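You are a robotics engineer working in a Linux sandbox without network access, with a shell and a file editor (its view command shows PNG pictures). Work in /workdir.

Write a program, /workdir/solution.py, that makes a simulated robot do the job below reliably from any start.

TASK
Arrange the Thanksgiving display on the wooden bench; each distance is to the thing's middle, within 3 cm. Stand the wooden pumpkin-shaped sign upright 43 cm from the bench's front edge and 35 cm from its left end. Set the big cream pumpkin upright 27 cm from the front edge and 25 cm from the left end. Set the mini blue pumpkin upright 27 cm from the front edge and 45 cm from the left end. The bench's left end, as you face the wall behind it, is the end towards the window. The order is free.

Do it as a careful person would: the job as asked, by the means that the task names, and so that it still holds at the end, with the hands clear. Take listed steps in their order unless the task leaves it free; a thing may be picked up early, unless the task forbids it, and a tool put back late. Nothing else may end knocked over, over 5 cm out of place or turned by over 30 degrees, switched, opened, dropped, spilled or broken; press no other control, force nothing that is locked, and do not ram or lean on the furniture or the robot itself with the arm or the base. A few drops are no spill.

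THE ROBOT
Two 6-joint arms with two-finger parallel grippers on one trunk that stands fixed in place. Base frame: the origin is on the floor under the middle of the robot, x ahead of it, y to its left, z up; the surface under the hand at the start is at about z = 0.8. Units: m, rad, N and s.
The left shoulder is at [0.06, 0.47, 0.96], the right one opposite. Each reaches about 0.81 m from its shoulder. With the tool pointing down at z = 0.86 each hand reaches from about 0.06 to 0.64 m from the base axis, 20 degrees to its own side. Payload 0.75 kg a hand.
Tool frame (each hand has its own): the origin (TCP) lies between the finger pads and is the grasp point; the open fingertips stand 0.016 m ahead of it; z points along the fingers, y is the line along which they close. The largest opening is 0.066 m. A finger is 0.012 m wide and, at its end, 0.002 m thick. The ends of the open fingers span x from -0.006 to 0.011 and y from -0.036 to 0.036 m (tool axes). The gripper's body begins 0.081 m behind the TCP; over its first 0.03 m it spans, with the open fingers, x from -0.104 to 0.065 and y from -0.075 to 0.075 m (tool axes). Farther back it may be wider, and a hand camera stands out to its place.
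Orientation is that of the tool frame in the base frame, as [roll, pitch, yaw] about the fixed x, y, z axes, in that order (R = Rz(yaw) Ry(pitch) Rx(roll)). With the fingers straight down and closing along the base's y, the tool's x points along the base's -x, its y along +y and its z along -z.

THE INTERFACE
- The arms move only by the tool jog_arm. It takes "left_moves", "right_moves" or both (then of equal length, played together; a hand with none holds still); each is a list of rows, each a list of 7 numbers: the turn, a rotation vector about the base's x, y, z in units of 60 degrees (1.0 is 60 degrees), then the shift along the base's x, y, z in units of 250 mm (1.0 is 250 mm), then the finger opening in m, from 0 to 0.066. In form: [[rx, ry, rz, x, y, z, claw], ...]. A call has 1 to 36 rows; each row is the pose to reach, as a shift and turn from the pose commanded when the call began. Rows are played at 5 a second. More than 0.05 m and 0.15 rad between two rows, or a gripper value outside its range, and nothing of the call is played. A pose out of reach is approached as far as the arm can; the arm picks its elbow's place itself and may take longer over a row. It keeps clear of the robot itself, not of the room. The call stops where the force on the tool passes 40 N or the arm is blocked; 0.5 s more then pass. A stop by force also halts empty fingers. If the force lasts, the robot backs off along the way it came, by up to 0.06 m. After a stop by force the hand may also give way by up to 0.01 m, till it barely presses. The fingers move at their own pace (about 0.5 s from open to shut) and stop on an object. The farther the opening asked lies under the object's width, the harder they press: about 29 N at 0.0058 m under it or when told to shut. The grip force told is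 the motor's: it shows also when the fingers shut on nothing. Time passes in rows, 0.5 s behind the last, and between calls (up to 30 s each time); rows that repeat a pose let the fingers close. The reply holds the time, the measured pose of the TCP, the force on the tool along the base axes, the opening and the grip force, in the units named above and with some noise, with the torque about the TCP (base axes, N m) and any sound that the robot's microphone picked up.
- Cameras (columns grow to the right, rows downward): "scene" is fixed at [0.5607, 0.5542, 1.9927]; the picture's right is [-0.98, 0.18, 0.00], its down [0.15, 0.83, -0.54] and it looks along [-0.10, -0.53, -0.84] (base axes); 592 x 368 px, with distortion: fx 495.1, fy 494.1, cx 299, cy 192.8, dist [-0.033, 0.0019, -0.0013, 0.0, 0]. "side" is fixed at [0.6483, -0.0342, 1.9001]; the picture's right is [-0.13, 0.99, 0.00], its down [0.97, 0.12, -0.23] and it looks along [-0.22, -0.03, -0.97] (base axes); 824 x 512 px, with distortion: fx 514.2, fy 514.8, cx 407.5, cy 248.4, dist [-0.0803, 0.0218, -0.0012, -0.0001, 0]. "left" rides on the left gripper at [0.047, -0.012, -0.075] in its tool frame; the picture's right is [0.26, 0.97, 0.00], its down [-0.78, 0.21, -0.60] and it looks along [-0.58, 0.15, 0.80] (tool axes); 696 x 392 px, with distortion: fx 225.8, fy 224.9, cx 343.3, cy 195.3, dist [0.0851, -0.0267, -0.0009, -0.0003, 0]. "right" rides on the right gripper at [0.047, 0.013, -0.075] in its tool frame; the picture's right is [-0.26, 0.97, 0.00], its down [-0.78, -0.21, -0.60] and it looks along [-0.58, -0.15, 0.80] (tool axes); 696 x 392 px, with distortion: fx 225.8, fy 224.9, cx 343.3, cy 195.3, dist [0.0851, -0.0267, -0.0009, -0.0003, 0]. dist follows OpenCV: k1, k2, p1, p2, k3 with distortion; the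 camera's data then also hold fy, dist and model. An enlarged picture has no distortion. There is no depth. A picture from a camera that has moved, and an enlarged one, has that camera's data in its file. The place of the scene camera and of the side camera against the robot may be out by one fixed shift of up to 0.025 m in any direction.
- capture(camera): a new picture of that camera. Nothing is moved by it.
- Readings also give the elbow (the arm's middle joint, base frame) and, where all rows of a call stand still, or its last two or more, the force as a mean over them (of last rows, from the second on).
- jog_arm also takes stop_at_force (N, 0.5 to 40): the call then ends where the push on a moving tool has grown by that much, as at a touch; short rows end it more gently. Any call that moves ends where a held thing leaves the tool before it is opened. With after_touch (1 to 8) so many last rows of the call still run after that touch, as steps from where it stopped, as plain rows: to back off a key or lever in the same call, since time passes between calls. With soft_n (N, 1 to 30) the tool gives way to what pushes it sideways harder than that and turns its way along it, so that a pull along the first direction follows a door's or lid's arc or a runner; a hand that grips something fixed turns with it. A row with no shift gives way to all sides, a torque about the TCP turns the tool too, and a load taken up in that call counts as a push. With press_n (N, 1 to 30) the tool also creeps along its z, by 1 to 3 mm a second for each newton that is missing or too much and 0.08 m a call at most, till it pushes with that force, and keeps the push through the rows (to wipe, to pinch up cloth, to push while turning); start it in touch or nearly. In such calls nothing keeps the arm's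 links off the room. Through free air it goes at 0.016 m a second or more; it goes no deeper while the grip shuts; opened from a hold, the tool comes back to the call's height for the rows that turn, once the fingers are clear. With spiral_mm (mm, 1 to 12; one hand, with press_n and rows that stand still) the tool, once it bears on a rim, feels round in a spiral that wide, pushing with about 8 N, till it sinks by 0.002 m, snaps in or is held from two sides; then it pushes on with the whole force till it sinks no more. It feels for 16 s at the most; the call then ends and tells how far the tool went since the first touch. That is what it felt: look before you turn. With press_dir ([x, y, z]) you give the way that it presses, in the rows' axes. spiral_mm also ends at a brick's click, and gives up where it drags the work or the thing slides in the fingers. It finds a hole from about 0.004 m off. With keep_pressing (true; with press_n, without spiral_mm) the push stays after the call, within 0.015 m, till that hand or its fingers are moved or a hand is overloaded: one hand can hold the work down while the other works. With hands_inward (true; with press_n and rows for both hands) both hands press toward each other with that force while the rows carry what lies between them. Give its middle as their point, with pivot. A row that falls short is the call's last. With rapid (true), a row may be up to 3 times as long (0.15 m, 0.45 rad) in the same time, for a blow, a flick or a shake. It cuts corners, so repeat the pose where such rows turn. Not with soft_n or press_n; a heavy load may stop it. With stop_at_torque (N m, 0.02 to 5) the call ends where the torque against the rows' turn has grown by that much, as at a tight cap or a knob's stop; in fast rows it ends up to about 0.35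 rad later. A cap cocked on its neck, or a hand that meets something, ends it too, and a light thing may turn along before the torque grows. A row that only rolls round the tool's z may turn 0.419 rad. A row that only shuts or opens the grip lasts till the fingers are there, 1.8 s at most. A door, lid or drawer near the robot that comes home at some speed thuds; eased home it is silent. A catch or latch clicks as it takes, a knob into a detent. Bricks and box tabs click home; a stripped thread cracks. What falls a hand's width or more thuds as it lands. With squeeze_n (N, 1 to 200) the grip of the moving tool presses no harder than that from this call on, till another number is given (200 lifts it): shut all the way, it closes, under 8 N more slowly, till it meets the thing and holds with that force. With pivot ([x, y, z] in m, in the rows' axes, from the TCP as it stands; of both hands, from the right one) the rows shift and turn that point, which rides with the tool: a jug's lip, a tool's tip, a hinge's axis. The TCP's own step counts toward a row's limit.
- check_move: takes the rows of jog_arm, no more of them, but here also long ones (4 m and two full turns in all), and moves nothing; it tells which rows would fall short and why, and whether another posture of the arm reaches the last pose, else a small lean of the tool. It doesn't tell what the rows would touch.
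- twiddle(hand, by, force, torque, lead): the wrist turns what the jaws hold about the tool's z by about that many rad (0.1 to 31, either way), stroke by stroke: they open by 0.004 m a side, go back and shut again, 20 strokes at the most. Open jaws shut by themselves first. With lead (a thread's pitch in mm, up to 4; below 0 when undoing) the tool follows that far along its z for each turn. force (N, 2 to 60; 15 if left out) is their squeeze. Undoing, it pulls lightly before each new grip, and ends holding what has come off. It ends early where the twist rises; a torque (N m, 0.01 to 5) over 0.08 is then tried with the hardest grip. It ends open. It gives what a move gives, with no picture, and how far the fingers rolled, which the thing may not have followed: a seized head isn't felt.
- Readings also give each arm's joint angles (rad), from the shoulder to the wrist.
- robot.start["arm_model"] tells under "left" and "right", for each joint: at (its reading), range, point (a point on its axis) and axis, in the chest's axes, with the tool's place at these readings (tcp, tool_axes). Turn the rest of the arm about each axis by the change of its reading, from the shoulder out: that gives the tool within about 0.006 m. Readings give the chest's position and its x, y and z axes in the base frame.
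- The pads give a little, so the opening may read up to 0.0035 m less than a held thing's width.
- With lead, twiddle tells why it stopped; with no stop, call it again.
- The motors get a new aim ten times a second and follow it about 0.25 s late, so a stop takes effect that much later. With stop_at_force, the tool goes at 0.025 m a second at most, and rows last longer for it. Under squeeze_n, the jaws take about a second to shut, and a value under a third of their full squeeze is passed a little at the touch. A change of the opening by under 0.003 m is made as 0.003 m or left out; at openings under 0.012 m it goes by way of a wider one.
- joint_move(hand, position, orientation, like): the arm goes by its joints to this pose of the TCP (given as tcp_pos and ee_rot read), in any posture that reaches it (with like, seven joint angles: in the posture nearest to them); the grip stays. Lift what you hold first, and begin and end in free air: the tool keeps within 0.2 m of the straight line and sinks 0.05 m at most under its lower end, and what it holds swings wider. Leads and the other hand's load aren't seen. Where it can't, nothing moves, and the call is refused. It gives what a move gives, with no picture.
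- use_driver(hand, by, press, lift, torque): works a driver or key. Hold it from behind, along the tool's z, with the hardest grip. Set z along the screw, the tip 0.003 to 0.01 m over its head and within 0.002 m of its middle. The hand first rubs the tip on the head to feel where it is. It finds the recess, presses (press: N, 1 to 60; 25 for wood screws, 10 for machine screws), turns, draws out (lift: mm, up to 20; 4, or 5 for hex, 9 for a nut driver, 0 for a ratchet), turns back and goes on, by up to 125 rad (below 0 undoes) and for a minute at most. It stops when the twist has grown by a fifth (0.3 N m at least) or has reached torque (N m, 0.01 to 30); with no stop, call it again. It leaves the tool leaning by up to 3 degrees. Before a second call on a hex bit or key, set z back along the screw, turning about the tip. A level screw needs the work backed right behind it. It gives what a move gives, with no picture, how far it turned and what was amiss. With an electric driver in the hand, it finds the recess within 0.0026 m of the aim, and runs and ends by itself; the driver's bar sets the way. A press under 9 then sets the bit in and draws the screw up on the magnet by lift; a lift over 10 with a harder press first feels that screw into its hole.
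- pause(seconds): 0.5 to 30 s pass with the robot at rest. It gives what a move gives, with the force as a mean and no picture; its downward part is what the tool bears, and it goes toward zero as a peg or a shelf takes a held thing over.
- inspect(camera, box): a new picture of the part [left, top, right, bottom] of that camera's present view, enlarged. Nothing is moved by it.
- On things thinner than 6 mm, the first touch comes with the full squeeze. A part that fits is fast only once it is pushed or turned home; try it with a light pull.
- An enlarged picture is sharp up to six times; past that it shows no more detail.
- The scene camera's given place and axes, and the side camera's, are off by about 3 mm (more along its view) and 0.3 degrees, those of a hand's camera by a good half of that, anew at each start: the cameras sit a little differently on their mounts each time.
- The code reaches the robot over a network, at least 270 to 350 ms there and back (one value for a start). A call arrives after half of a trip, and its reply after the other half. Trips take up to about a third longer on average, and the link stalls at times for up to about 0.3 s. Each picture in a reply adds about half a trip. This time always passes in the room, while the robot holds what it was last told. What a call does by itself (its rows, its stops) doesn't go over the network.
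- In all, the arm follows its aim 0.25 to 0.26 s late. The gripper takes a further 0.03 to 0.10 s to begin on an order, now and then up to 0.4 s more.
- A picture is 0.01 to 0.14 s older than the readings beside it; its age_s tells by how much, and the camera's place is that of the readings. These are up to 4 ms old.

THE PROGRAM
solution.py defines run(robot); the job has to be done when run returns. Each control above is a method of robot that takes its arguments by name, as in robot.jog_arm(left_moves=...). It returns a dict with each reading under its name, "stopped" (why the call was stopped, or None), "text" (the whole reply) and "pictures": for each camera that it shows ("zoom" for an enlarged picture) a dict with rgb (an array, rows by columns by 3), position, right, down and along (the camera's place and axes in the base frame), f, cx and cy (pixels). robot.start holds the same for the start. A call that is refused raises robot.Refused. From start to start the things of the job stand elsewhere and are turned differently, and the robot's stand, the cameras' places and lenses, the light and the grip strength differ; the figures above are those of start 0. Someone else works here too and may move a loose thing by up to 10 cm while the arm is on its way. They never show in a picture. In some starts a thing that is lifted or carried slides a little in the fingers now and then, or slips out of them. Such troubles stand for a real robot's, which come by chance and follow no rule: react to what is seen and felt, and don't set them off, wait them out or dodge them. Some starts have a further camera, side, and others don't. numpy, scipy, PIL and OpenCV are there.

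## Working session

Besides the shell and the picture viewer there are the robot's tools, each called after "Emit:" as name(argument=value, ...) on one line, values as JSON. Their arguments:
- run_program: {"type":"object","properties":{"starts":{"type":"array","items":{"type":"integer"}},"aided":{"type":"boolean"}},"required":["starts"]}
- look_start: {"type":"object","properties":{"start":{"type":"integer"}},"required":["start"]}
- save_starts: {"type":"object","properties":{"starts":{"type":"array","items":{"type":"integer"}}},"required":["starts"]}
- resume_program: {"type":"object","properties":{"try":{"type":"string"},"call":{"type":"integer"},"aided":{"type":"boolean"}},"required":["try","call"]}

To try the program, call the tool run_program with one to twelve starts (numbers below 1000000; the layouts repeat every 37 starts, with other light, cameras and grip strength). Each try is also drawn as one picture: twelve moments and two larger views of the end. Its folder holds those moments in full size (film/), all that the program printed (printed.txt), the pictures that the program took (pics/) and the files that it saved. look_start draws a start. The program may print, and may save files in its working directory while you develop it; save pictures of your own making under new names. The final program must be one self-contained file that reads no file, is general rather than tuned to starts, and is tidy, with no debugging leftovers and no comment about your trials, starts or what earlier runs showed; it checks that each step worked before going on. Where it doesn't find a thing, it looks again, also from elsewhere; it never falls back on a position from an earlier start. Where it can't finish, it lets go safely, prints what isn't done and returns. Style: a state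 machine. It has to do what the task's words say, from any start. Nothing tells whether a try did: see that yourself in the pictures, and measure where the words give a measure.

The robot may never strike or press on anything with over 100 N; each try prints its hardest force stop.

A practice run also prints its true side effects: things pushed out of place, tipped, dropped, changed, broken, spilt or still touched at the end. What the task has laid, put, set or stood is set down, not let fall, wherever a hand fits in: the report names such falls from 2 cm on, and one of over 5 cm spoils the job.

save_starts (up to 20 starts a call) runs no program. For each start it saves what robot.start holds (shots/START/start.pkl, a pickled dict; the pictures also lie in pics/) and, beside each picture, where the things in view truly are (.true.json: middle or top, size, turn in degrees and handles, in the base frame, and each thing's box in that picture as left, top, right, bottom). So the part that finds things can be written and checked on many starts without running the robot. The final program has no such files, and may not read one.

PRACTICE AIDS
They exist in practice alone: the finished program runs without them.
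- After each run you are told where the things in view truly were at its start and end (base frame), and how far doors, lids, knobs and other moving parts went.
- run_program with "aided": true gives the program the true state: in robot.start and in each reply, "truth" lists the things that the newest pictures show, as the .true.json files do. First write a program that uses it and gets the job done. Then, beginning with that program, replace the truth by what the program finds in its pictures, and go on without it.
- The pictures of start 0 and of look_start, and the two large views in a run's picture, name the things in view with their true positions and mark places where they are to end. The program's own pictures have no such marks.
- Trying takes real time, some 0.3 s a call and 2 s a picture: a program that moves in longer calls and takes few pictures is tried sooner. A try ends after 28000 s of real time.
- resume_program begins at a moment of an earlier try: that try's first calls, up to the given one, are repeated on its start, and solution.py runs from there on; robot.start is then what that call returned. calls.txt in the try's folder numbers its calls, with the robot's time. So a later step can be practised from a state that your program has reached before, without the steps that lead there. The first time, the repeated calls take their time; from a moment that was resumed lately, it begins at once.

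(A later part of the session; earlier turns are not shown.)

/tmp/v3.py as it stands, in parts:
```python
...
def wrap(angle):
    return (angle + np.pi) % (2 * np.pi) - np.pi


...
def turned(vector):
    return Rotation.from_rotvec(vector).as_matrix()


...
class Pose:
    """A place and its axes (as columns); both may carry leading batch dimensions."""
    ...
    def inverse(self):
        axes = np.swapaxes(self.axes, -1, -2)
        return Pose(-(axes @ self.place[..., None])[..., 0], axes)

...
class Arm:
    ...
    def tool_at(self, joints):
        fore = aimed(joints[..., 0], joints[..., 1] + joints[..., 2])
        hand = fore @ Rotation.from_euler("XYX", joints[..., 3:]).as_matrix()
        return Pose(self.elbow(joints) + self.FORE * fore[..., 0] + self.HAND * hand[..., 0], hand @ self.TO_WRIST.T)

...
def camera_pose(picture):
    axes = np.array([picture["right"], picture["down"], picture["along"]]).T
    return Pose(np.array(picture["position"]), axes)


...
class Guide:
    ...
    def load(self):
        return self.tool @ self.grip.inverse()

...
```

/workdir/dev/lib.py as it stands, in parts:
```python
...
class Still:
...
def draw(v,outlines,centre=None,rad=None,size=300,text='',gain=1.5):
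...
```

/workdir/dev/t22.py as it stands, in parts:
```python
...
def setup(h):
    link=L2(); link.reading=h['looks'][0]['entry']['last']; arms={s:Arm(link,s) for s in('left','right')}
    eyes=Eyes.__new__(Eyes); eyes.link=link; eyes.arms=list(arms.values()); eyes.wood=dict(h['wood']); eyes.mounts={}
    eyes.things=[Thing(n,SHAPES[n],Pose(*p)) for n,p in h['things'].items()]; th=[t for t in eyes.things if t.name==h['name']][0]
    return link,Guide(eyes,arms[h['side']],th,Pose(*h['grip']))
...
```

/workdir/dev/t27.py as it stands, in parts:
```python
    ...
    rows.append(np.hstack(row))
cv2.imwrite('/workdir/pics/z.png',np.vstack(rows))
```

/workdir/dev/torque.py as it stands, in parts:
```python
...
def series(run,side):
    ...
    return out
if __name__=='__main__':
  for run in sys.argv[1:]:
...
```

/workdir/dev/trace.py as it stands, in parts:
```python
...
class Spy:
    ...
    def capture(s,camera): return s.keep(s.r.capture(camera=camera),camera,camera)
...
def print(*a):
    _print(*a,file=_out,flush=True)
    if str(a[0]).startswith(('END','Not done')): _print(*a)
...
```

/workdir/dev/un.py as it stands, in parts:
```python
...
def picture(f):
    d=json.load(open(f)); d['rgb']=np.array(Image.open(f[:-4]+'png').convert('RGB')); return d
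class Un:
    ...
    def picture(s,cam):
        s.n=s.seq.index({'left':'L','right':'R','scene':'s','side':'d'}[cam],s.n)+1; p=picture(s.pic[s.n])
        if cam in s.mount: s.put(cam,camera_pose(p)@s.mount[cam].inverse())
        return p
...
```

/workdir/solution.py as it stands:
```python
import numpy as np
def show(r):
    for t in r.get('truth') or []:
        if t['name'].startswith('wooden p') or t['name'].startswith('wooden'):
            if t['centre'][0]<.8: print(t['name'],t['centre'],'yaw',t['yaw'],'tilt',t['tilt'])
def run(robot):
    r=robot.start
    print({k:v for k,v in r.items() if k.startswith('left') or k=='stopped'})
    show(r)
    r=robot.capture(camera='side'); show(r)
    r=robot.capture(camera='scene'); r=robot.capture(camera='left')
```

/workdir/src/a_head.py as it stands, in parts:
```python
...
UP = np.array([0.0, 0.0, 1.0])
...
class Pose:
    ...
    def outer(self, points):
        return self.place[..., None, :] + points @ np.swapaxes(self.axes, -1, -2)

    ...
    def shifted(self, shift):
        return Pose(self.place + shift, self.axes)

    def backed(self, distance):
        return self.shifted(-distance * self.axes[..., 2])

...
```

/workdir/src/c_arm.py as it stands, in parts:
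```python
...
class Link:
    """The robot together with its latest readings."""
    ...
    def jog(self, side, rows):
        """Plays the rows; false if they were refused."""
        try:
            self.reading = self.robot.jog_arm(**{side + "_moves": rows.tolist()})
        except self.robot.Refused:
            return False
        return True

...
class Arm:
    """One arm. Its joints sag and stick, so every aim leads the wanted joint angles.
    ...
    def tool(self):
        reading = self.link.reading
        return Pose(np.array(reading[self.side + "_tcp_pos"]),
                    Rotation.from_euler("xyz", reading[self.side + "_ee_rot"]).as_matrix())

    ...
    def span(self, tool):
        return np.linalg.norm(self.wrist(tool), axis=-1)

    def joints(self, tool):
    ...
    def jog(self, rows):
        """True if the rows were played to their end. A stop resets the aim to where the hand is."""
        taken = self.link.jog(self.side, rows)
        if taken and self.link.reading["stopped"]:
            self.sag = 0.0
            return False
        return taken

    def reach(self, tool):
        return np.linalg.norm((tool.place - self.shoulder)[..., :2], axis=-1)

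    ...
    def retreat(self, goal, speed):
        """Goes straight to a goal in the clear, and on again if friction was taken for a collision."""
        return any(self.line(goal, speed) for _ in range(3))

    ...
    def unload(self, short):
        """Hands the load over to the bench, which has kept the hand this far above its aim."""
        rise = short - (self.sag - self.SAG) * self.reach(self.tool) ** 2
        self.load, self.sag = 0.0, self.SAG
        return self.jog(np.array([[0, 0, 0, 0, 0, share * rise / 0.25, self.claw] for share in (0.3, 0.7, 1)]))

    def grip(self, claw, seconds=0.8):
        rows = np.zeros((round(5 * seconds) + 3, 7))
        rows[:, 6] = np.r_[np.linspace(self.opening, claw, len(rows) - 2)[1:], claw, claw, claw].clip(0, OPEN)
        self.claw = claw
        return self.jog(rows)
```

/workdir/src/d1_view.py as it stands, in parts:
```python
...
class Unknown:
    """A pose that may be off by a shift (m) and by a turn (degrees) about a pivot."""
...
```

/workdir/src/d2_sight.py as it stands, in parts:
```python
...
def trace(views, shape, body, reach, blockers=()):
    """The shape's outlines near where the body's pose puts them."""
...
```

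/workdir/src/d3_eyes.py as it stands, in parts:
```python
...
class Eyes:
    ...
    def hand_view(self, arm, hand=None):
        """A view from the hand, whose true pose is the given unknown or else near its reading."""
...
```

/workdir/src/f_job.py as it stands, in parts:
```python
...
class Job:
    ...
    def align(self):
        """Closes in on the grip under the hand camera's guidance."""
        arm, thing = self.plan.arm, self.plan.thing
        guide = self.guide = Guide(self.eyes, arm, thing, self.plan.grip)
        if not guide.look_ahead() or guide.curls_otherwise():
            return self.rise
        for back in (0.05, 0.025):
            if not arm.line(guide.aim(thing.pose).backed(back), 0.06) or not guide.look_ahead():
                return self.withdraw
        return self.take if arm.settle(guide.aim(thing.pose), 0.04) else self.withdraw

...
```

Emit:
resume_program(try="044_start8027", call=500, aided=true)

```text
start 8027: the program ran to its end; ended at 641 s after 3 calls; force stops 38, the hardest at 40 N; side effects: thankful sign is still touched; picture: runs/046_start8027/film.png
truly, at the start (base frame, m): wooden pumpkin sign middle [0.66, -0.085, 0.922], turned 0.0 degrees; decorating bench middle [0.666, -0.64, 0.4], turned 0.0 degrees; cream pumpkin middle [0.346, 0.117, 0.856], turned -68.0 degrees; mini pumpkin middle [0.367, -0.076, 0.83], turned -23.0 degrees; left bench drawer middle [0.407, -0.027, 0.669], slid to 0.0 (shut 0.0, open 0.36)
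truly, at the end (base frame, m): wooden pumpkin sign middle [0.633, 0.017, 0.925], turned 47.0 degrees; decorating bench middle [0.666, -0.64, 0.4], turned 0.0 degrees; cream pumpkin middle [0.469, 0.12, 0.856], turned -83.0 degrees; mini pumpkin middle [0.367, -0.076, 0.83], turned -23.0 degrees; mini pumpkin middle [0.93, 0.14, 0.83], turned 158.0 degrees; short battery candle middle [0.91, -0.22, 0.849], turned 0.0 degrees
truly, parts that move: left bench drawer slides from 0 (shut) to 360 (open) mm: 0 at the start, 0 to 0 on the way, 0 at the end
{'stopped': None, 'left_tcp_pos': [0.6323, 0.0425, 1.0184], 'left_ee_rot': [2.414, 1.016, 2.04], 'left_wrist_force': [10.5, -16.1, 7.0], 'left_ft_torque': [0.02, -0.37, -0.3], 'left_grip_width': 0.0223, 'left_finger_force': 29.7, 'left_joint angles': [0.757, 0.75, 0.0, 0.96, -0.979, 0.52, 0.716], 'left_elbow': [0.24, 0.3001, 1.1391], "left joints allow a turn about the tool's z of": [3.665, -2.269]}
wooden pumpkin sign [0.633, 0.017, 0.925] yaw 47.0 tilt 3
wooden pumpkin sign [0.633, 0.017, 0.925] yaw 47.0 tilt 3
```

View /workdir/pics/seq.png

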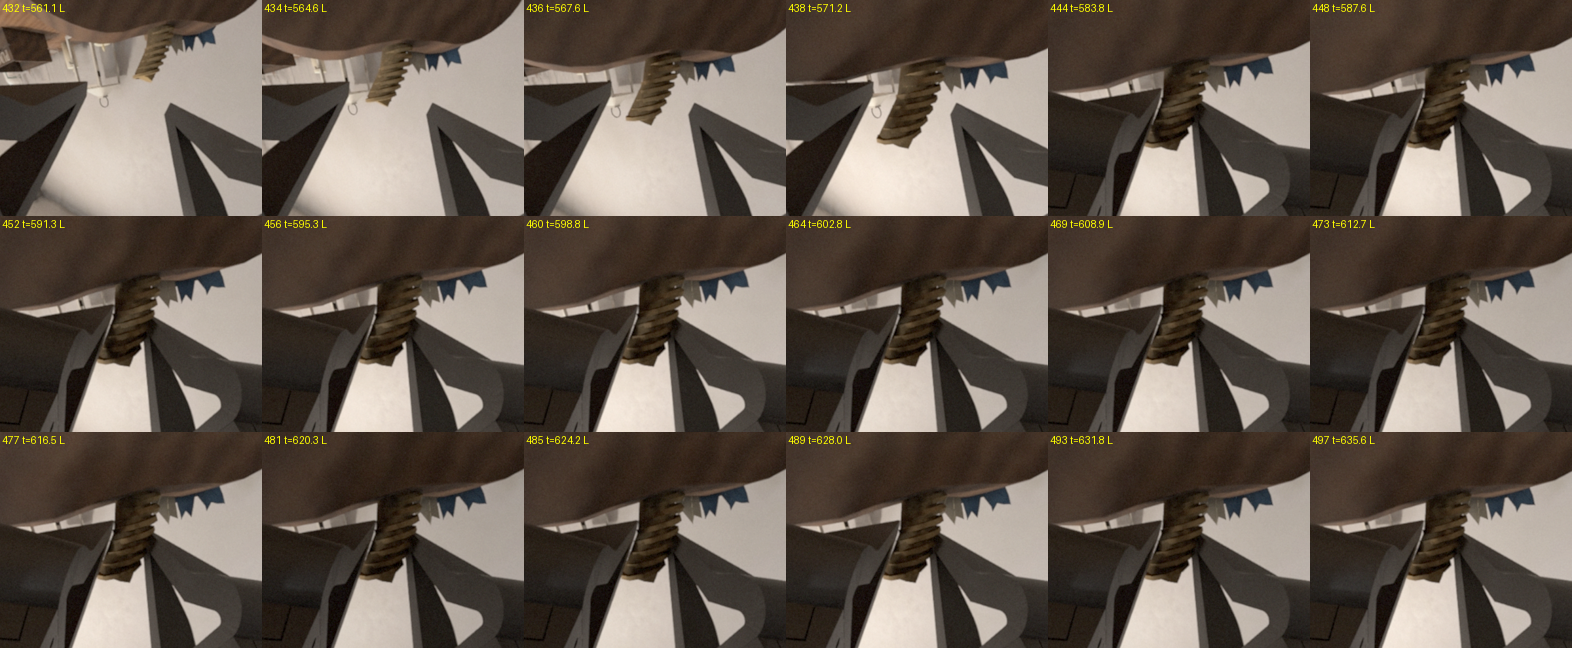

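```bash
cd /workdir; cat /tmp/bash_jobs.1000/256a5394e45d/stdout | tail -20; cat > dev/probe3.py <<'EOF'
np.set_printoptions(precision=4,suppress=True,linewidth=200)
def show(tag,link):
    r=link.robot.capture(camera='side'); q=link.reading
    o=[f"{t['centre']} yaw {t['yaw']} tilt {t['tilt']}" for t in r['truth'] if t['name'].startswith('wooden') and t['centre'][0]<.87]
    print(tag,q['left_tcp_pos'],q['left_ee_rot'],q['left_wrist_force'],q['left_grip_width'],q['stopped'],o)
    link.robot.capture(camera='scene'); link.robot.capture(camera='left')
def run(robot):
    link=Link(robot); arm=Arm(link,'left'); arm.load=.55; arm.sag=arm.SAG+arm.LOAD_SAG*.55; arm.claw=.0155
    print('span',arm.span(arm.tool),'reach',arm.reach(arm.tool),arm.joints(arm.tool))
    show('start',link)
    arm.unload(.054); show('unload',link)
    arm.grip(.056,1.6); show('release',link)
    arm.retreat(arm.tool.backed(.09).shifted(0.01 * UP), 0.06); show('withdraw',link)
EOF
cat src/a_head.py src/b_shapes.py src/c_arm.py dev/probe3.py > solution.py
```

```text
/workdir/runs/029_start3126 full 334 [('c', 4), ('c', 4), ('w', 4), ('w', 4), ('w', 4), ('m', 4)]
/workdir/runs/029_start3127 full 241 [('c', 4), ('w', 4), ('m', 4)]
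/workdir/runs/029_start3128 full 462 [('c', 4), ('w', 4), ('w', 4), ('w', 4), ('w', 4), ('w', 4), ('m', 4)]
/workdir/runs/029_start3129 full 438 [('c', 4), ('w', 4), ('w', 4), ('w', 4), ('w', 4), ('w', 4), ('m', 4)]
/workdir/runs/029_start3130 full 299 [('c', 4), ('c', 4), ('w', 4), ('w', 4), ('m', 4)]
/workdir/runs/029_start3131 full 380 [('c', 4), ('c', 4), ('c', 4), ('w', 4), ('w', 4), ('w', 4), ('m', 4)]
/workdir/runs/029_start3132 full 287 [('c', 2), ('c', 4), ('w', 4), ('w', 4), ('m', 4)]
/workdir/runs/029_start3133 full 256 [('c', 2), ('c', 4), ('w', 4), ('w', 4), ('w', 4), ('m', 4)]
/workdir/runs/029_start3134 full 243 [('c', 4), ('w', 4), ('m', 4)]
/workdir/runs/029_start3135 full 306 [('c', 4), ('c', 4), ('w', 4), ('m', 4)]
/workdir/runs/032_start4010 full 252 [('c', 4), ('w', 4), ('w', 4), ('m', 4)]
/workdir/runs/032_start4013 full 278 [('c', 4), ('w', 4), ('w', 4), ('m', 4)]
/workdir/runs/032_start4015 full 230 [('c', 4), ('c', 4), ('c', 4), ('w', 4), ('m', 4)]
/workdir/runs/032_start4031 full 254 [('c', 4), ('w', 4), ('w', 4), ('m', 4)]
/workdir/runs/045_start8012 diverged 234 [('c', 4), ('w', 4), ('w', 4)]
/workdir/runs/045_start8027 diverged 658 [('c', 2), ('c', 4), ('c', 4), ('c', 4), ('c', 4), ('c', 4), ('w', 4), ('w', 4), ('w', 4)]

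real	10m29.375s
user	10m15.309s
sys	0m6.210s
```

Emit:
resume_program(try="044_start8027", call=500, aided=true)

```text
start 8027: the program ran to its end; ended at 655 s after 15 calls; force stops 0; side effects: thankful sign tipped; picture: runs/047_start8027/film.png
truly, at the start (base frame, m): wooden pumpkin sign middle [0.66, -0.085, 0.922], turned 0.0 degrees; decorating bench middle [0.666, -0.64, 0.4], turned 0.0 degrees; cream pumpkin middle [0.346, 0.117, 0.856], turned -68.0 degrees; mini pumpkin middle [0.367, -0.076, 0.83], turned -23.0 degrees; left bench drawer middle [0.407, -0.027, 0.669], slid to 0.0 (shut 0.0, open 0.36)
truly, at the end (base frame, m): wooden pumpkin sign middle [0.707, -0.061, 0.822], turned 45.0 degrees; decorating bench middle [0.666, -0.64, 0.4], turned 0.0 degrees; cream pumpkin middle [0.469, 0.12, 0.856], turned -83.0 degrees; mini pumpkin middle [0.367, -0.076, 0.83], turned -23.0 degrees
truly, parts that move: left bench drawer slides from 0 (shut) to 360 (open) mm: 0 at the start, 0 to 0 on the way, 0 at the end
span 0.5619543886191043 reach 0.7142419758037187 [-0.7565 -0.6257  0.7673  0.984   0.5164 -0.7212]
start [0.6323, 0.0425, 1.0184] [2.414, 1.016, 2.04] [10.5, -16.1, 7.0] 0.0223 None ['[0.633, 0.017, 0.925] yaw 47.0 tilt 3']
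unload [0.6366, 0.0535, 1.0302] [2.497, 0.983, 2.148] [-21.0, 20.7, -10.7] 0.0223 None ['[0.638, 0.028, 0.938] yaw 49.0 tilt 4']
release [0.6368, 0.0508, 1.0368] [2.472, 0.993, 2.124] [6.2, -7.7, 0.1] 0.0565 None ['[0.634, 0.023, 0.924] yaw 49.0 tilt 2']
withdraw [0.5603, 0.0734, 1.0865] [2.473, 0.997, 2.126] [3.3, -4.3, -1.3] 0.0562 None ['[0.707, -0.061, 0.822] yaw 45.0 tilt 81']
```

```bash
cd /workdir; cp keep/v3.py solution.py; cd dev; cat torque.py | head -50; ls ../runs/*/jogs.pkl | wc -l; cat > k1.py <<'EOF'
from lib import *
np.set_printoptions(precision=3,suppress=True,linewidth=220)
def torques(arm,r):
    tool=arm.tool; q=arm.joints(tool); d=1e-5; P=arm.tool_at(q+d*np.eye(6)); P0=arm.tool_at(q)
    J=np.c_[(P.place-P0.place)/d,Rotation.from_matrix(P.axes@P0.axes.T).as_rotvec()/d]
    return q,J@np.r_[r[arm.side+'_wrist_force'],r[arm.side+'_ft_torque']]
if __name__=='__main__':
  X=[];Y=[];R=[];ST=[]
  for k,f in enumerate(sorted(glob.glob('/workdir/runs/*/jogs.pkl'))[-70:]):
    start,J=pickle.load(open(f,'rb')); link=Link(Still(start)); arms={h:Arm(link,h) for h in('left','right')}
    prev=None
    for j in J:
        a=arms[j['side']]; link.reading=j['r']; q,t=torques(a,j['r']); tool=a.tool
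        if prev and prev[0]==j['side'] and not j['r']['stopped'] and j['tag'] in('set_down','take','align','lift','carry'):
            row=np.array(j['rows'][-1]); p=prev[1]
            if np.linalg.norm(row[3:6])*.25<.04 and a.span(tool)<.54 and q[4]>.5:
                c=Pose(p.place+row[3:6]*.25,turned(row[:3]*np.radians(60))@p.axes)
                X.append(wrap(a.joints(c)-q)); Y.append(t-prev[2]); R.append(k)
        prev=(j['side'],tool,t)
  X,Y,R=map(np.array,(X,Y,R)); print(X.shape)
  for i in range(6):
    c=np.corrcoef(X[:,i],Y[:,i])[0,1]; k1=(X[:,i]@Y[:,i])/(X[:,i]@X[:,i]); k2=(Y[:,i]@Y[:,i])/(X[:,i]@Y[:,i])
    per=[(X[R==r,i]@Y[R==r,i])/(X[R==r,i]@X[R==r,i]) for r in set(R)]
    print(i,f'corr {c:.2f} k {k1:.1f}..{k2:.1f} sd tau {Y[:,i].std():.2f} sd dq {X[:,i].std():.4f}',np.percentile(per,[5,25,50,75,95]))
  import matplotlib; matplotlib.use('Agg'); import matplotlib.pyplot as plt
  fig,ax=plt.subplots(2,3,figsize=(15,8))
  for i in range(6): ax.flat[i].plot(X[:,i],Y[:,i],'.',ms=2)
  plt.savefig('/workdir/pics/z.png')
EOF
python3 k1.py
```

```text
from lib import *
np.set_printoptions(precision=3)
def jac(a,q):
    t=a.tool_at(q); J=[]
    for i in range(6):
        d=np.zeros(6); d[i]=1e-5; u=a.tool_at(q+d)
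        J.append(np.r_[u.place-t.place,Rotation.from_matrix(u.axes@t.axes.T).as_rotvec()]/1e-5)
    return np.array(J).T
def series(run,side):
    start,J=pickle.load(open(f'/workdir/runs/{run}/jogs.pkl','rb')); a=Arm(Link(Still(start)),side); cmd=a.tool; out=[]; seg=0; qp=a.joints(cmd)
    for j in J:
        if j['side']!=side: continue
        R=np.array(j['rows']); a=Arm(Link(Still(j['r'])),side)
        cmd=Pose(cmd.place+R[-1,3:6]*.25,turned(R[-1,:3]*np.radians(60))@cmd.axes)
        if j['r']['stopped']: cmd=a.tool; seg+=1
        q=a.joints(a.tool); w=np.r_[j['r'][side+'_wrist_force'],j['r'][side+'_ft_torque']]
        out.append(dict(n=j['n'],tag=j['tag'],thing=j['thing'],q=q,dq=q-qp,e=wrap(a.joints(cmd)-q),tau=jac(a,q).T@w,F=w[:3],seg=seg,span=a.span(a.tool),stop=bool(j['r']['stopped']),arm=a)); qp=q
    return out
if __name__=='__main__':
  for run in sys.argv[1:]:
    for side in('left','right'):
        S=[s for s in series(run,side) if s['seg']==0]; o=''
        if len(S)<15: continue
        for j in (0,1,2,4):
            e=np.array([s['e'][j] for s in S]); t=np.array([s['tau'][j] for s in S]); r=np.array([s['arm'].reach(s['arm'].tool) for s in S])
            A=np.c_[e,r,np.ones(len(e))]; x=np.linalg.lstsq(A,t,rcond=None)[0]; o+=f' | j{j} k {x[0]:.0f} r {x[1]:.1f} c {x[2]:.1f} res {(t-A@x).std():.2f} sd {t.std():.2f}'
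        print(run,side,len(S),o)
137
(2694, 6)
0 corr -0.14 k -70.8..-3881.3 sd tau 1.00 sd dq 0.0019 [-230.663 -110.801  -48.572   10.548  109.1  ]
1 corr -0.56 k -142.8..-459.6 sd tau 1.82 sd dq 0.0071 [-212.499 -170.258 -142.633 -107.603  -49.534]
2 corr -0.43 k -239.2..-1306.6 sd tau 3.03 sd dq 0.0053 [-418.888 -335.301 -245.603 -142.23   -59.608]
3 corr -0.28 k -17.7..-231.6 sd tau 0.42 sd dq 0.0065 [-40.342 -27.058 -16.638  -7.898   3.666]
4 corr -0.12 k -39.7..-2696.1 sd tau 1.47 sd dq 0.0044 [-157.384  -82.91   -43.213   22.632   68.798]
5 corr -0.44 k -5.9..-30.0 sd tau 0.10 sd dq 0.0077 [-11.284  -7.138  -4.436  -0.996   4.998]Traceback (most recent call last):
  File "/workdir/dev/k1.py", line 25, in <module>
    import matplotlib; matplotlib.use('Agg'); import matplotlib.pyplot as plt
    ^^^^^^^^^^^^^^^^^
ModuleNotFoundError: No module named 'matplotlib'
```

```bash
cd /workdir/dev; python3 torque.py $(ls ../runs | grep -E '^(043|045|032)' ) 2>&1 | cut -c1-230; python3 - <<'EOF'
from torque import *
for s in series('043_start6022','left')[8:75]:
    print(s['n'],s['tag'][:7].ljust(8),(s['thing'] or ' ')[0],'span %.2f'%s['span'],'e',np.round(s['e']*1e3).astype(int),'dq',np.round(s['dq']*1e3).astype(int),'tau',np.round(s['tau'],1),'F',s['F'],'STOP' if s['stop'] else '')
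EOF
```

```text
032_start4010 left 51  | j0 k 8 r -1.5 c 0.6 res 0.83 sd 0.85 | j1 k -96 r 3.1 c -1.2 res 1.16 sd 1.79 | j2 k -29 r -2.0 c 1.1 res 2.13 sd 2.15 | j4 k -16 r -1.1 c 0.3 res 1.17 sd 1.21
032_start4013 left 39  | j0 k -1 r 0.7 c -0.3 res 0.67 sd 0.68 | j1 k -63 r 3.5 c -1.8 res 1.45 sd 1.80 | j2 k -44 r -3.0 c 2.9 res 1.93 sd 2.00 | j4 k 9 r -2.4 c 1.5 res 1.11 sd 1.15
032_start4013 right 46  | j0 k 50 r -0.2 c 0.2 res 0.55 sd 0.56 | j1 k -196 r -8.8 c 2.8 res 1.31 sd 2.26 | j2 k -192 r -3.4 c 3.0 res 2.45 sd 2.80 | j4 k -43 r 3.4 c -1.6 res 1.16 sd 1.27
032_start4015 right 69  | j0 k -10 r -0.2 c 0.2 res 0.58 sd 0.58 | j1 k -104 r -0.8 c -0.4 res 1.32 sd 1.81 | j2 k -94 r -3.1 c 1.5 res 1.93 sd 2.06 | j4 k 0 r 0.1 c -0.3 res 1.14 sd 1.14
032_start4031 left 53  | j0 k 15 r -0.5 c 0.3 res 0.91 sd 0.92 | j1 k -49 r 7.6 c -3.5 res 1.40 sd 1.89 | j2 k -22 r 1.6 c -0.2 res 2.45 sd 2.55 | j4 k -4 r 0.5 c -0.5 res 1.31 sd 1.31
032_start4031 right 48  | j0 k 1 r 0.5 c -0.1 res 0.99 sd 0.99 | j1 k -100 r 1.3 c -0.7 res 1.12 sd 2.51 | j2 k 3 r 7.0 c -3.2 res 2.27 sd 2.47 | j4 k -14 r 1.7 c -0.9 res 1.06 sd 1.15
043_start6000 left 48  | j0 k -6 r -0.2 c 0.1 res 0.39 sd 0.40 | j1 k -9 r 4.7 c -1.2 res 1.07 sd 1.13 | j2 k -77 r -13.6 c 6.6 res 1.83 sd 1.95 | j4 k -16 r -0.6 c 0.2 res 1.00 sd 1.03
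043_start6008 left 27  | j0 k -20 r 3.1 c -1.4 res 0.48 sd 0.51 | j1 k -79 r 6.3 c -2.0 res 0.80 sd 1.06 | j2 k 5 r 3.6 c -0.4 res 1.75 sd 1.77 | j4 k -45 r 3.8 c -1.4 res 0.85 sd 0.89
043_start6022 left 28  | j0 k -25 r 4.3 c -1.7 res 0.50 sd 0.54 | j1 k -14 r 10.3 c -3.6 res 1.06 sd 1.29 | j2 k -99 r -0.9 c 0.3 res 1.98 sd 2.28 | j4 k 29 r 0.6 c -0.3 res 1.13 sd 1.16
043_start6023 left 42  | j0 k -25 r 1.9 c -0.9 res 0.30 sd 0.32 | j1 k -43 r 5.7 c -2.1 res 1.14 sd 1.27 | j2 k -19 r 1.0 c -0.4 res 2.03 sd 2.06 | j4 k -9 r 0.4 c -0.4 res 0.98 sd 0.98
043_start6026 left 46  | j0 k 10 r 0.2 c 0.1 res 0.70 sd 0.71 | j1 k -9 r 3.5 c -0.9 res 1.32 sd 1.37 | j2 k -42 r 1.4 c 0.5 res 2.36 sd 2.47 | j4 k 13 r 0.7 c 0.1 res 1.48 sd 1.50
043_start6030 left 29  | j0 k -2 r 0.5 c -0.1 res 0.41 sd 0.41 | j1 k -81 r 5.7 c -2.0 res 1.16 sd 1.36 | j2 k -25 r -3.1 c 2.2 res 1.99 sd 2.00 | j4 k -43 r 3.5 c -1.7 res 0.93 sd 0.97
043_start7048 left 27  | j0 k -14 r 1.2 c -0.7 res 0.32 sd 0.34 | j1 k -22 r 6.2 c -2.2 res 1.16 sd 1.31 | j2 k -90 r -6.1 c 3.7 res 1.99 sd 2.11 | j4 k 22 r 0.4 c 0.2 res 0.92 sd 0.93
043_start7060 left 42  | j0 k -21 r -0.6 c 0.1 res 0.73 sd 0.75 | j1 k -45 r 1.3 c -0.4 res 1.33 sd 1.37 | j2 k -73 r -12.0 c 5.3 res 2.18 sd 2.29 | j4 k 14 r -4.4 c 1.7 res 1.24 sd 1.29
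043_start7102 left 29  | j0 k -8 r -0.5 c 0.2 res 0.54 sd 0.54 | j1 k 16 r 10.9 c -3.2 res 0.95 sd 1.28 | j2 k -25 r 4.6 c -1.3 res 2.30 sd 2.42 | j4 k 4 r 0.8 c -0.4 res 1.21 sd 1.22
045_start8012 left 57  | j0 k -24 r 1.1 c -0.8 res 0.82 sd 0.84 | j1 k -70 r 8.1 c -3.5 res 1.17 sd 1.93 | j2 k -5 r 10.1 c -4.8 res 2.21 sd 2.62 | j4 k -30 r 6.7 c -3.7 res 1.21 sd 1.31
045_start8012 right 28  | j0 k -6 r 1.0 c -0.3 res 0.56 sd 0.57 | j1 k -201 r -12.5 c 3.4 res 0.98 sd 2.03 | j2 k -136 r -0.5 c 1.5 res 1.71 sd 1.94 | j4 k -108 r -5.4 c 0.7 res 0.67 sd 0.77
045_start8027 left 21  | j0 k -10 r 0.3 c -0.2 res 0.55 sd 0.56 | j1 k -36 r 3.0 c -1.0 res 0.85 sd 0.93 | j2 k 19 r 5.8 c -2.2 res 1.97 sd 2.00 | j4 k -4 r 0.6 c -0.3 res 1.11 sd 1.11
23 approac  c span 0.53 e [ 10 -13   5 -17 -15  -4] dq [-1558   546  -561   260   226 -2534] tau [ 0.1  0.  -0.8  0.1 -0.4  0. ] F [ 2.  -3.4  2.1] 
26 approac  c span 0.53 e [ 11 -15   2 -18 -13   5] dq [  -5  223   24  -11 -249  -76] tau [-0.2  0.5 -0.  -0.1 -0.3  0. ] F [ 0.3 -1.2 -1.2] 
30 align    c span 0.50 e [  7 -10  -1 -14 -10   4] dq [  23  -18  127   -2 -100    2] tau [-0.1  0.7  0.3 -0.  -0.2 -0. ] F [ 0.1 -0.5 -1.8] 
32 align    c span 0.50 e [  6 -13  -4 -15 -11   5] dq [ 16  32  46   0 -55 -19] tau [ 0.3  0.3 -0.2  0.1 -0.2  0. ] F [ 1.5 -1.1 -0.5] 
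34 align    c span 0.49 e [  8  -6 -11 -16  -8   4] dq [  7  15  53   4 -64 -15] tau [ 0.8  1.4  3.  -0.2  1.2 -0. ] F [-2.8  8.7 -3.1] 
36 take     c span 0.49 e [  8  -7 -10 -13  -5   3] dq [ 0  1 -1 -3 -3  1] tau [-0.5 -0.1  0.8 -0.2  0.6  0. ] F [-2.5  2.2  0.4] 
37 lift     c span 0.49 e [  8 -16  -5 -12  -9   6] dq [  0 -13 -28  -2  42   6] tau [-0.3  0.6 -2.1  0.2 -2.   0. ] F [ 4.2 -8.5 -2.2] 
41 carry    c span 0.49 e [  7 -15  -9 -14  -7   3] dq [117  -4  10  40 -42 153] tau [-0.7  1.  -1.6 -0.1 -1.4  0. ] F [ 3.7 -7.8 -2.2] 
45 carry    c span 0.49 e [  7 -19  -7 -11  -2   4] dq [121   5  -7  19 -39 123] tau [-0.   1.4 -1.3  0.1 -1.9 -0. ] F [ 5.7 -5.7 -4.2] 
49 carry    c span 0.50 e [  5 -18  -8  -9  -4   2] dq [115  17 -37  19 -17 132] tau [-0.   1.8  0.3 -0.1 -0.8 -0. ] F [ 2.2 -1.8 -4.4] 
53 carry    c span 0.51 e [  3 -18 -10 -10   1   0] dq [105  35 -59  17 -27 141] tau [ 0.5  1.8  0.5 -0.  -0.6 -0. ] F [ 2.4 -0.2 -4.3] 
57 set_dow  c span 0.50 e [  3 -13 -22  -7   6   3] dq [  0   1  23  -2 -20  -9] tau [ 0.2  3.4  4.  -0.7  1.1  0. ] F [-6.6  5.2 -7.4] 
58 set_dow  c span 0.51 e [  4 -14 -20 -11   2   6] dq [ -1  13  -1   8 -11  -7] tau [ 1.3  3.9  4.9 -0.5  1.7 -0. ] F [-7.6  8.3 -7.8] 
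59 set_dow  c span 0.50 e [  5 -10 -22 -10   7   8] dq [  0   1  13  -3 -22  -4] tau [ 0.3  3.1  3.1 -0.6  0.7 -0. ] F [-4.3  3.7 -6.7] 
60 set_dow  c span 0.50 e [  3  -1 -19 -14   6  11] dq [ 2  1  2  6 -7 -5] tau [ 1.4  2.4  4.8 -0.2  2.3  0. ] F [-9.8 10.  -4.4] 
64 set_dow  c span 0.50 e [  3  -3 -22 -12  11   7] dq [ 0  0 -1 -2  0  5] tau [ 0.7  2.   2.8 -0.3  1.  -0. ] F [-4.9  5.1 -4. ] 
65 release  c span 0.50 e [  3  -4 -21 -12  10   9] dq [ 0  0 -1  0  1 -1] tau [ 0.3 -0.5 -0.7  0.2 -0.1  0. ] F [ 2.2 -0.8  1.4] 
66 withdra  c span 0.54 e [  6 -12 -12 -10   2  -1] dq [ -63  -36 -259  -16  305   47] tau [-1.1 -0.6 -3.4  0.3 -2.4  0. ] F [ 10.  -10.3   3.2] 
67 rise     c span 0.53 e [  6 -11   4 -12  -4  -3] dq [   1 -271   74    9  181   62] tau [-0.4 -0.9 -3.2  0.4 -1.9  0. ] F [ 8.5 -7.4  6.9] 
68 park     c span 0.43 e [-17  -5  17  17 -15 -14] dq [1128 -539  577 -345  -91 2006] tau [-0.4 -0.4 -1.4 -0.3 -0.5  0. ] F [ 3.3 -0.4  3.4] 
```

```bash
cd /workdir; cat > dev/probe3.py <<'EOF'
np.set_printoptions(precision=1,suppress=True,linewidth=200)
def tau(arm):
    r=arm.link.reading; q=arm.joints(arm.tool); d=1e-5; P=arm.tool_at(q+d*np.eye(6)); P0=arm.tool_at(q)
    J=np.c_[(P.place-P0.place)/d,Rotation.from_matrix(P.axes@P0.axes.T).as_rotvec()/d]
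    return J@np.r_[r[arm.side+'_wrist_force'],r[arm.side+'_ft_torque']]
def show(tag,arm,pic=False):
    link=arm.link; q=link.reading; r=link.robot.capture(camera='side') if pic else q
    o=[f"{t['centre']} y{t['yaw']} t{t['tilt']}" for t in r.get('truth') or [] if t['name'].startswith('wooden') and t['centre'][0]<.87]
    print(tag,q['left_tcp_pos'],q['left_wrist_force'],tau(arm),np.round(arm.joints(arm.tool)*1e3).astype(int),q['stopped'] or '',o)
def run(robot):
    link=Link(robot); arm=Arm(link,'left'); arm.load=.55; arm.sag=arm.SAG+arm.LOAD_SAG*.55; arm.claw=.0155
    show('start',arm,1)
    for k in range(3): link.reading=robot.pause(seconds=.7); show('pause',arm)
    for dz in [.008]*6+[-.008]*6:
        arm.jog(np.array([[0,0,0,0,0,s*dz/.25,arm.claw] for s in (.5,1)])); show(f'{dz}',arm)
        link.reading=robot.pause(seconds=1.0); show('   p',arm,1)
EOF
cat src/a_head.py src/b_shapes.py src/c_arm.py dev/probe3.py > solution.py
```

```text
(no output)
```

Emit:
resume_program(try="044_start8027", call=500, aided=true)

```text
start 8027: the program ran to its end; ended at 687 s after 40 calls; force stops 0; side effects: thankful sign is still touched; picture: runs/048_start8027/film.png
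truly, at the start (base frame, m): wooden pumpkin sign middle [0.66, -0.085, 0.922], turned 0.0 degrees; decorating bench middle [0.666, -0.64, 0.4], turned 0.0 degrees; cream pumpkin middle [0.346, 0.117, 0.856], turned -68.0 degrees; mini pumpkin middle [0.367, -0.076, 0.83], turned -23.0 degrees; left bench drawer middle [0.407, -0.027, 0.669], slid to 0.0 (shut 0.0, open 0.36)
truly, at the end (base frame, m): wooden pumpkin sign middle [0.638, 0.024, 0.925], turned 48.0 degrees; decorating bench middle [0.666, -0.64, 0.4], turned 0.0 degrees; cream pumpkin middle [0.469, 0.12, 0.856], turned -83.0 degrees; mini pumpkin middle [0.367, -0.076, 0.83], turned -23.0 degrees; mini pumpkin middle [0.93, 0.14, 0.83], turned 158.0 degrees; short battery candle middle [0.91, -0.22, 0.849], turned 0.0 degrees
truly, parts that move: left bench drawer slides from 0 (shut) to 360 (open) mm: 0 at the start, 0 to 0 on the way, 0 at the end
] [-12.3, 12.0, -6.9] [ 1.6  3.6  4.9 -0.6  2.5  0.1] [-742 -623  711  845  593 -599]  ['[0.639, 0.028, 0.932] y49.0 t4']
0.008 [0.6374, 0.0535, 1.0311] [-21.2, 19.4, -10.5] [ 2.2  5.1  7.6 -0.9  4.2  0. ] [-741 -622  684  811  609 -560]  ['[0.639, 0.028, 0.939] y49.0 t4']
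   p [0.6377, 0.0535, 1.0316] [-19.2, 16.5, -9.7] [ 1.3  4.8  6.9 -0.9  3.6  0. ] [-741 -621  681  811  610 -560]  ['[0.64, 0.028, 0.94] y49.0 t4']
0.008 [0.6383, 0.0534, 1.0394] [-21.1, 19.7, -11.3] [ 2.4  5.5  7.8 -0.9  4.5  0.1] [-740 -620  653  781  629 -523]  ['[0.641, 0.028, 0.948] y49.0 t4']
   p [0.6385, 0.0535, 1.0395] [-9.7, 8.9, -7.3] [ 1.   4.   4.6 -0.7  2.3 -0.1] [-740 -620  652  780  629 -522]  ['[0.641, 0.028, 0.948] y49.0 t4']
-0.008 [0.6391, 0.0537, 1.0375] [7.2, -7.6, 0.8] [-1.2  0.5 -1.1 -0.1 -1.1 -0.1] [-739 -620  663  798  616 -546]  ['[0.642, 0.028, 0.946] y49.0 t4']
   p [0.639, 0.0537, 1.0365] [6.2, -5.7, -0.3] [-0.5  1.1 -0.4 -0.1 -0.7 -0.1] [-739 -620  665  799  617 -546]  ['[0.642, 0.028, 0.945] y49.0 t4']
-0.008 [0.639, 0.0545, 1.0299] [6.2, -8.6, -0.4] [-2.1  1.3 -0.6 -0.3 -1.1 -0.1] [-739 -621  691  833  599 -588]  ['[0.641, 0.028, 0.938] y49.0 t4']
   p [0.6387, 0.0543, 1.0288] [5.6, -7.1, 0.2] [-1.5  0.7 -0.8 -0.2 -0.9 -0.1] [-740 -621  694  833  597 -587]  ['[0.641, 0.028, 0.937] y49.0 t4']
-0.008 [0.6385, 0.0544, 1.0222] [4.9, -6.0, -0.8] [-1.2  1.3 -0.3 -0.2 -0.6 -0.1] [-740 -620  715  859  581 -619]  ['[0.64, 0.028, 0.93] y49.0 t4']
   p [0.6387, 0.0547, 1.0217] [-1.5, -0.1, -2.5] [-0.5  1.9  1.5 -0.4  0.5 -0.1] [-739 -619  714  857  582 -616]  ['[0.64, 0.028, 0.929] y49.0 t4']
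-0.008 [0.6388, 0.0542, 1.0202] [7.7, -9.3, 2.1] [-1.9 -0.4 -2.   0.  -1.4 -0.1] [-740 -620  727  889  568 -647]  ['[0.641, 0.027, 0.928] y49.0 t4']
   p [0.6385, 0.0536, 1.02] [5.5, -6.6, 1.6] [-1.2 -0.3 -1.4  0.1 -0.9  0. ] [-741 -620  730  894  565 -649]  ['[0.64, 0.027, 0.927] y49.0 t4']
-0.008 [0.6372, 0.0505, 1.0187] [12.7, -16.1, 6.0] [-3.6 -2.7 -4.8  0.8 -2.8  0.3] [-745 -621  745  936  546 -674]  ['[0.639, 0.025, 0.926] y48.0 t3']
   p [0.6368, 0.0501, 1.0185] [12.3, -15.5, 4.2] [-3.5 -1.6 -4.1  0.7 -2.7  0.2] [-747 -620  746  941  548 -677]  ['[0.639, 0.025, 0.926] y48.0 t3']
-0.008 [0.6363, 0.049, 1.0181] [10.3, -14.7, 7.1] [-3.8 -3.7 -5.   0.9 -2.6  0.3] [-748 -623  758  970  534 -703]  ['[0.638, 0.024, 0.925] y48.0 t2']
   p [0.636, 0.0483, 1.0174] [9.7, -13.6, 7.3] [-3.4 -4.  -5.1  1.  -2.5  0.3] [-749 -623  762  975  528 -705]  ['[0.638, 0.024, 0.925] y48.0 t2']
```

```bash
cd /workdir; cp keep/v3.py solution.py; head -16 runs/048_start8027/printed.txt | cut -c1-200; cd dev; python3 - <<'EOF'
from un import *
np.set_printoptions(precision=4)
calls,pic,seq=SEQ.load('044_start8027'); start,_=pickle.load(open('/workdir/runs/045_start8027/jogs.pkl','rb'))
a=Arm(Link(Still(start)),'left'); m=a.tool.inverse()@camera_pose(picture('/workdir/runs/044_start8027/pics/000_left.json'))
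for n in range(310,501):
    if seq[n-1]=='L':
        t=camera_pose(picture(pic[n]))@m.inverse(); print(n,seq[n-3:n],t.place,'span %.3f'%a.span(t),np.round(a.joints(t)*1e3).astype(int))
EOF
```

```text
start [0.6323, 0.0425, 1.0184] [10.5, -16.1, 7.0] [-5.  -4.1 -5.7  0.8 -3.7  0.2] [-757 -626  767  984  516 -721]  ['[0.633, 0.017, 0.925] y47.0 t3']
pause [0.6322, 0.0428, 1.0184] [6.2, -11.6, 5.0] [-4.3 -3.  -4.   0.8 -2.7  0.4] [-756 -627  769  983  516 -721]  ['[0.633, 0.017, 0.925] y47.0 t3']
pause [0.6323, 0.043, 1.0185] [6.0, -10.3, 5.4] [-3.6 -3.4 -4.1  0.8 -2.5  0.4] [-756 -626  768  984  518 -723]  ['[0.633, 0.017, 0.925] y47.0 t3']
pause [0.6321, 0.0434, 1.0187] [5.5, -9.9, 4.9] [-3.6 -3.  -3.7  0.7 -2.4  0.4] [-757 -627  769  988  521 -727]  ['[0.633, 0.017, 0.925] y47.0 t3']
0.008 [0.6316, 0.0444, 1.0187] [-8.9, 5.3, -0.4] [-1.1 -0.6  1.1  0.1  0.4  0.3] [-756 -628  761  948  534 -690]  ['[0.633, 0.018, 0.926] y47.0 t3']
   p [0.6322, 0.0452, 1.0192] [-5.9, 2.3, 0.9] [-1.5 -1.3  0.   0.2 -0.2  0.3] [-754 -628  759  941  535 -687]  ['[0.634, 0.019, 0.926] y47.0 t3']
0.008 [0.6327, 0.0468, 1.0195] [-11.3, 9.6, -3.8] [ 0.3  1.5  3.2 -0.3  1.5  0.2] [-752 -627  747  907  550 -658]  ['[0.634, 0.02, 0.927] y48.0 t4']
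   p [0.6332, 0.0475, 1.0199] [-9.1, 6.1, -3.3] [-0.7  1.4  2.6 -0.3  0.9  0.2] [-751 -627  745  904  551 -659]  ['[0.635, 0.02, 0.927] y48.0 t4']
0.008 [0.6356, 0.0529, 1.02] [-17.3, 16.5, -8.2] [ 1.9  4.   6.2 -0.7  3.2  0.1] [-743 -627  736  875  569 -631]  ['[0.637, 0.026, 0.927] y49.0 t4']
   p [0.6362, 0.0538, 1.02] [-17.5, 17.2, -8.5] [ 2.3  4.3  6.6 -0.8  3.5  0.1] [-742 -626  733  869  573 -629]  ['[0.638, 0.027, 0.928] y49.0 t4']
0.008 [0.6369, 0.0544, 1.0238] [-14.4, 14.1, -8.9] [ 1.9  4.8  6.2 -0.8  3.1  0.1] [-741 -624  714  844  590 -598]  ['[0.639, 0.028, 0.932] y49.0 t4']
   p [0.637, 0.0544, 1.024] [-12.3, 12.0, -6.9] [ 1.6  3.6  4.9 -0.6  2.5  0.1] [-742 -623  711  845  593 -599]  ['[0.639, 0.028, 0.932] y49.0 t4']
0.008 [0.6374, 0.0535, 1.0311] [-21.2, 19.4, -10.5] [ 2.2  5.1  7.6 -0.9  4.2  0. ] [-741 -622  684  811  609 -560]  ['[0.639, 0.028, 0.939] y49.0 t4']
   p [0.6377, 0.0535, 1.0316] [-19.2, 16.5, -9.7] [ 1.3  4.8  6.9 -0.9  3.6  0. ] [-741 -621  681  811  610 -560]  ['[0.64, 0.028, 0.94] y49.0 t4']
0.008 [0.6383, 0.0534, 1.0394] [-21.1, 19.7, -11.3] [ 2.4  5.5  7.8 -0.9  4.5  0.1] [-740 -620  653  781  629 -523]  ['[0.641, 0.028, 0.948] y49.0 t4']
   p [0.6385, 0.0535, 1.0395] [-9.7, 8.9, -7.3] [ 1.   4.   4.6 -0.7  2.3 -0.1] [-740 -620  652  780  629 -522]  ['[0.641, 0.028, 0.948] y49.0 t4']
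310 LjL [0.6183 0.0461 1.0258] span 0.546 [-750 -709  895 1005  432 -787]
312 LjL [0.641  0.0344 1.0159] span 0.568 [-735 -593  716  861  453 -617]
316 jjL [0.6429 0.0333 1.0225] span 0.573 [-736 -580  662  790  495 -562]
320 djL [0.6361 0.0276 1.0158] span 0.569 [-753 -585  701  884  479 -615]
324 djL [0.6429 0.0361 1.0337] span 0.575 [-749 -582  644  880  540 -632]
328 djL [0.6393 0.0353 1.0205] span 0.571 [-755 -582  681  920  533 -674]
332 djL [0.6393 0.0353 1.0213] span 0.571 [-757 -584  688  951  529 -697]
336 djL [0.6339 0.0344 1.0143] span 0.567 [-770 -589  720 1007  537 -739]
340 djL [0.6316 0.0358 1.0145] span 0.565 [-769 -603  743 1011  530 -742]
344 djL [0.6351 0.0368 1.0309] span 0.570 [-768 -601  693  977  560 -740]
348 djL [0.6308 0.0387 1.0164] span 0.566 [-773 -604  735 1006  562 -773]
352 djL [0.6294 0.0359 1.0161] span 0.564 [-777 -605  745 1039  551 -802]
356 djL [0.6282 0.0375 1.016 ] span 0.564 [-781 -609  750 1047  564 -821]
360 djL [0.6335 0.0443 1.0316] span 0.571 [-773 -605  686  971  620 -739]
364 djL [0.6293 0.0403 1.0248] span 0.568 [-781 -606  708  986  610 -769]
368 djL [0.6248 0.0401 1.0148] span 0.564 [-792 -608  745 1050  613 -815]
372 djL [0.6332 0.0441 1.0267] span 0.568 [-774 -607  712 1013  602 -825]
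376 djL [0.6267 0.0408 1.0171] span 0.565 [-785 -609  736 1020  606 -814]
380 djL [0.6288 0.0419 1.0215] span 0.566 [-783 -610  730 1032  605 -834]
384 djL [0.6305 0.0418 1.0375] span 0.570 [-783 -612  690 1007  627 -793]
388 djL [0.6287 0.0411 1.0307] span 0.568 [-783 -614  709 1005  616 -810]
392 djL [0.6231 0.0407 1.0182] span 0.564 [-796 -616  753 1067  621 -878]
396 djL [0.6299 0.0446 1.0355] span 0.571 [-785 -610  684  998  653 -762]
399 sdL [0.63   0.0443 1.0364] span 0.571 [-785 -609  682  999  653 -762]
403 djL [0.633  0.0326 1.0359] span 0.584 [-799 -535  535  918  725 -631]
411 jjL [0.6319 0.0324 1.0145] span 0.579 [-801 -533  603  992  689 -723]
432 sdL [0.5523 0.0512 1.0552] span 0.493 [ -797  -951  1242  1337   313 -1054]
434 LjL [0.596  0.0558 1.0368] span 0.520 [-740 -828 1082 1128  313 -871]
436 LjL [0.6155 0.0432 1.0243] span 0.538 [-727 -734  959 1007  305 -735]
438 LjL [0.6386 0.0325 1.0156] span 0.558 [-710 -628  802  847  309 -565]
444 jjL [0.6387 0.0326 1.0169] span 0.562 [-713 -621  767  758  357 -447]
448 djL [0.6354 0.027  1.0274] span 0.565 [-728 -622  739  766  389 -438]
452 djL [0.6405 0.0345 1.0255] span 0.565 [-714 -622  738  726  392 -376]
456 djL [0.6354 0.0365 1.0212] span 0.564 [-736 -624  751  846  449 -545]
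460 djL [0.6356 0.0416 1.0199] span 0.563 [-742 -626  759  911  480 -637]
464 djL [0.6352 0.0458 1.0277] span 0.566 [-753 -626  733  938  546 -675]
469 jjL [0.6346 0.0462 1.0227] span 0.563 [-751 -630  759  966  525 -711]
473 djL [0.634  0.0468 1.0204] span 0.562 [-753 -630  769  987  526 -734]
477 djL [0.634  0.0451 1.0209] span 0.562 [-753 -628  764  981  521 -734]
481 djL [0.6326 0.0437 1.02  ] span 0.563 [-756 -626  758  963  530 -704]
485 djL [0.6352 0.0429 1.0202] span 0.563 [-755 -619  755  998  518 -734]
489 djL [0.6324 0.0423 1.0188] span 0.562 [-758 -624  764  990  522 -723]
493 djL [0.6325 0.0433 1.0191] span 0.562 [-756 -628  769  986  518 -731]
497 djL [0.6354 0.0454 1.0198] span 0.563 [-753 -622  757  984  525 -741]
```

```bash
cd /workdir/dev; cat > a1.py <<'EOF'
from t22 import *
# montage of the last look of sign approaches, as recorded
def all_sign():
    for f in sorted(glob.glob('/workdir/runs/*/aheads.pkl')):
        for k,h in enumerate(pickle.load(open(f,'rb'))):
            if h['name'][0]=='w' and len(h['looks'])==4: yield f.split('/')[-2],k,h
if __name__=='__main__':
    tiles=[]; n=0
    for run,k,h in all_sign():
        n+=1
        if n%2: continue
        l=h['looks'][-1]; link,g=setup(h); e=l['entry']; link.reading=e['last']; link.pics={e['cam']:e['pic']}
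        v=g.eyes.hand_view(g.arm,Unknown(Pose(*l['tool']),0,0)); P=Pose(*l['pose'])
        o=trace([v],g.shape,Unknown(P,0,0),.002)
        tiles.append(draw(v,o,P.outer(g.shape.mark[None])[0],.045,size=200,text=f'{run[:3]} {run[9:]} {k}',gain=1.7))
    print(n); tiles=tiles[:48]; tiles+=[0*tiles[0]]*(-len(tiles)%8)
    cv2.imwrite('/workdir/pics/z.png',np.vstack([np.hstack(tiles[i:i+8]) for i in range(0,len(tiles),8)]))
EOF
time python3 a1.py
```

```text
110
real	0m2.303s
user	0m1.893s
sys	0m0.260s
```

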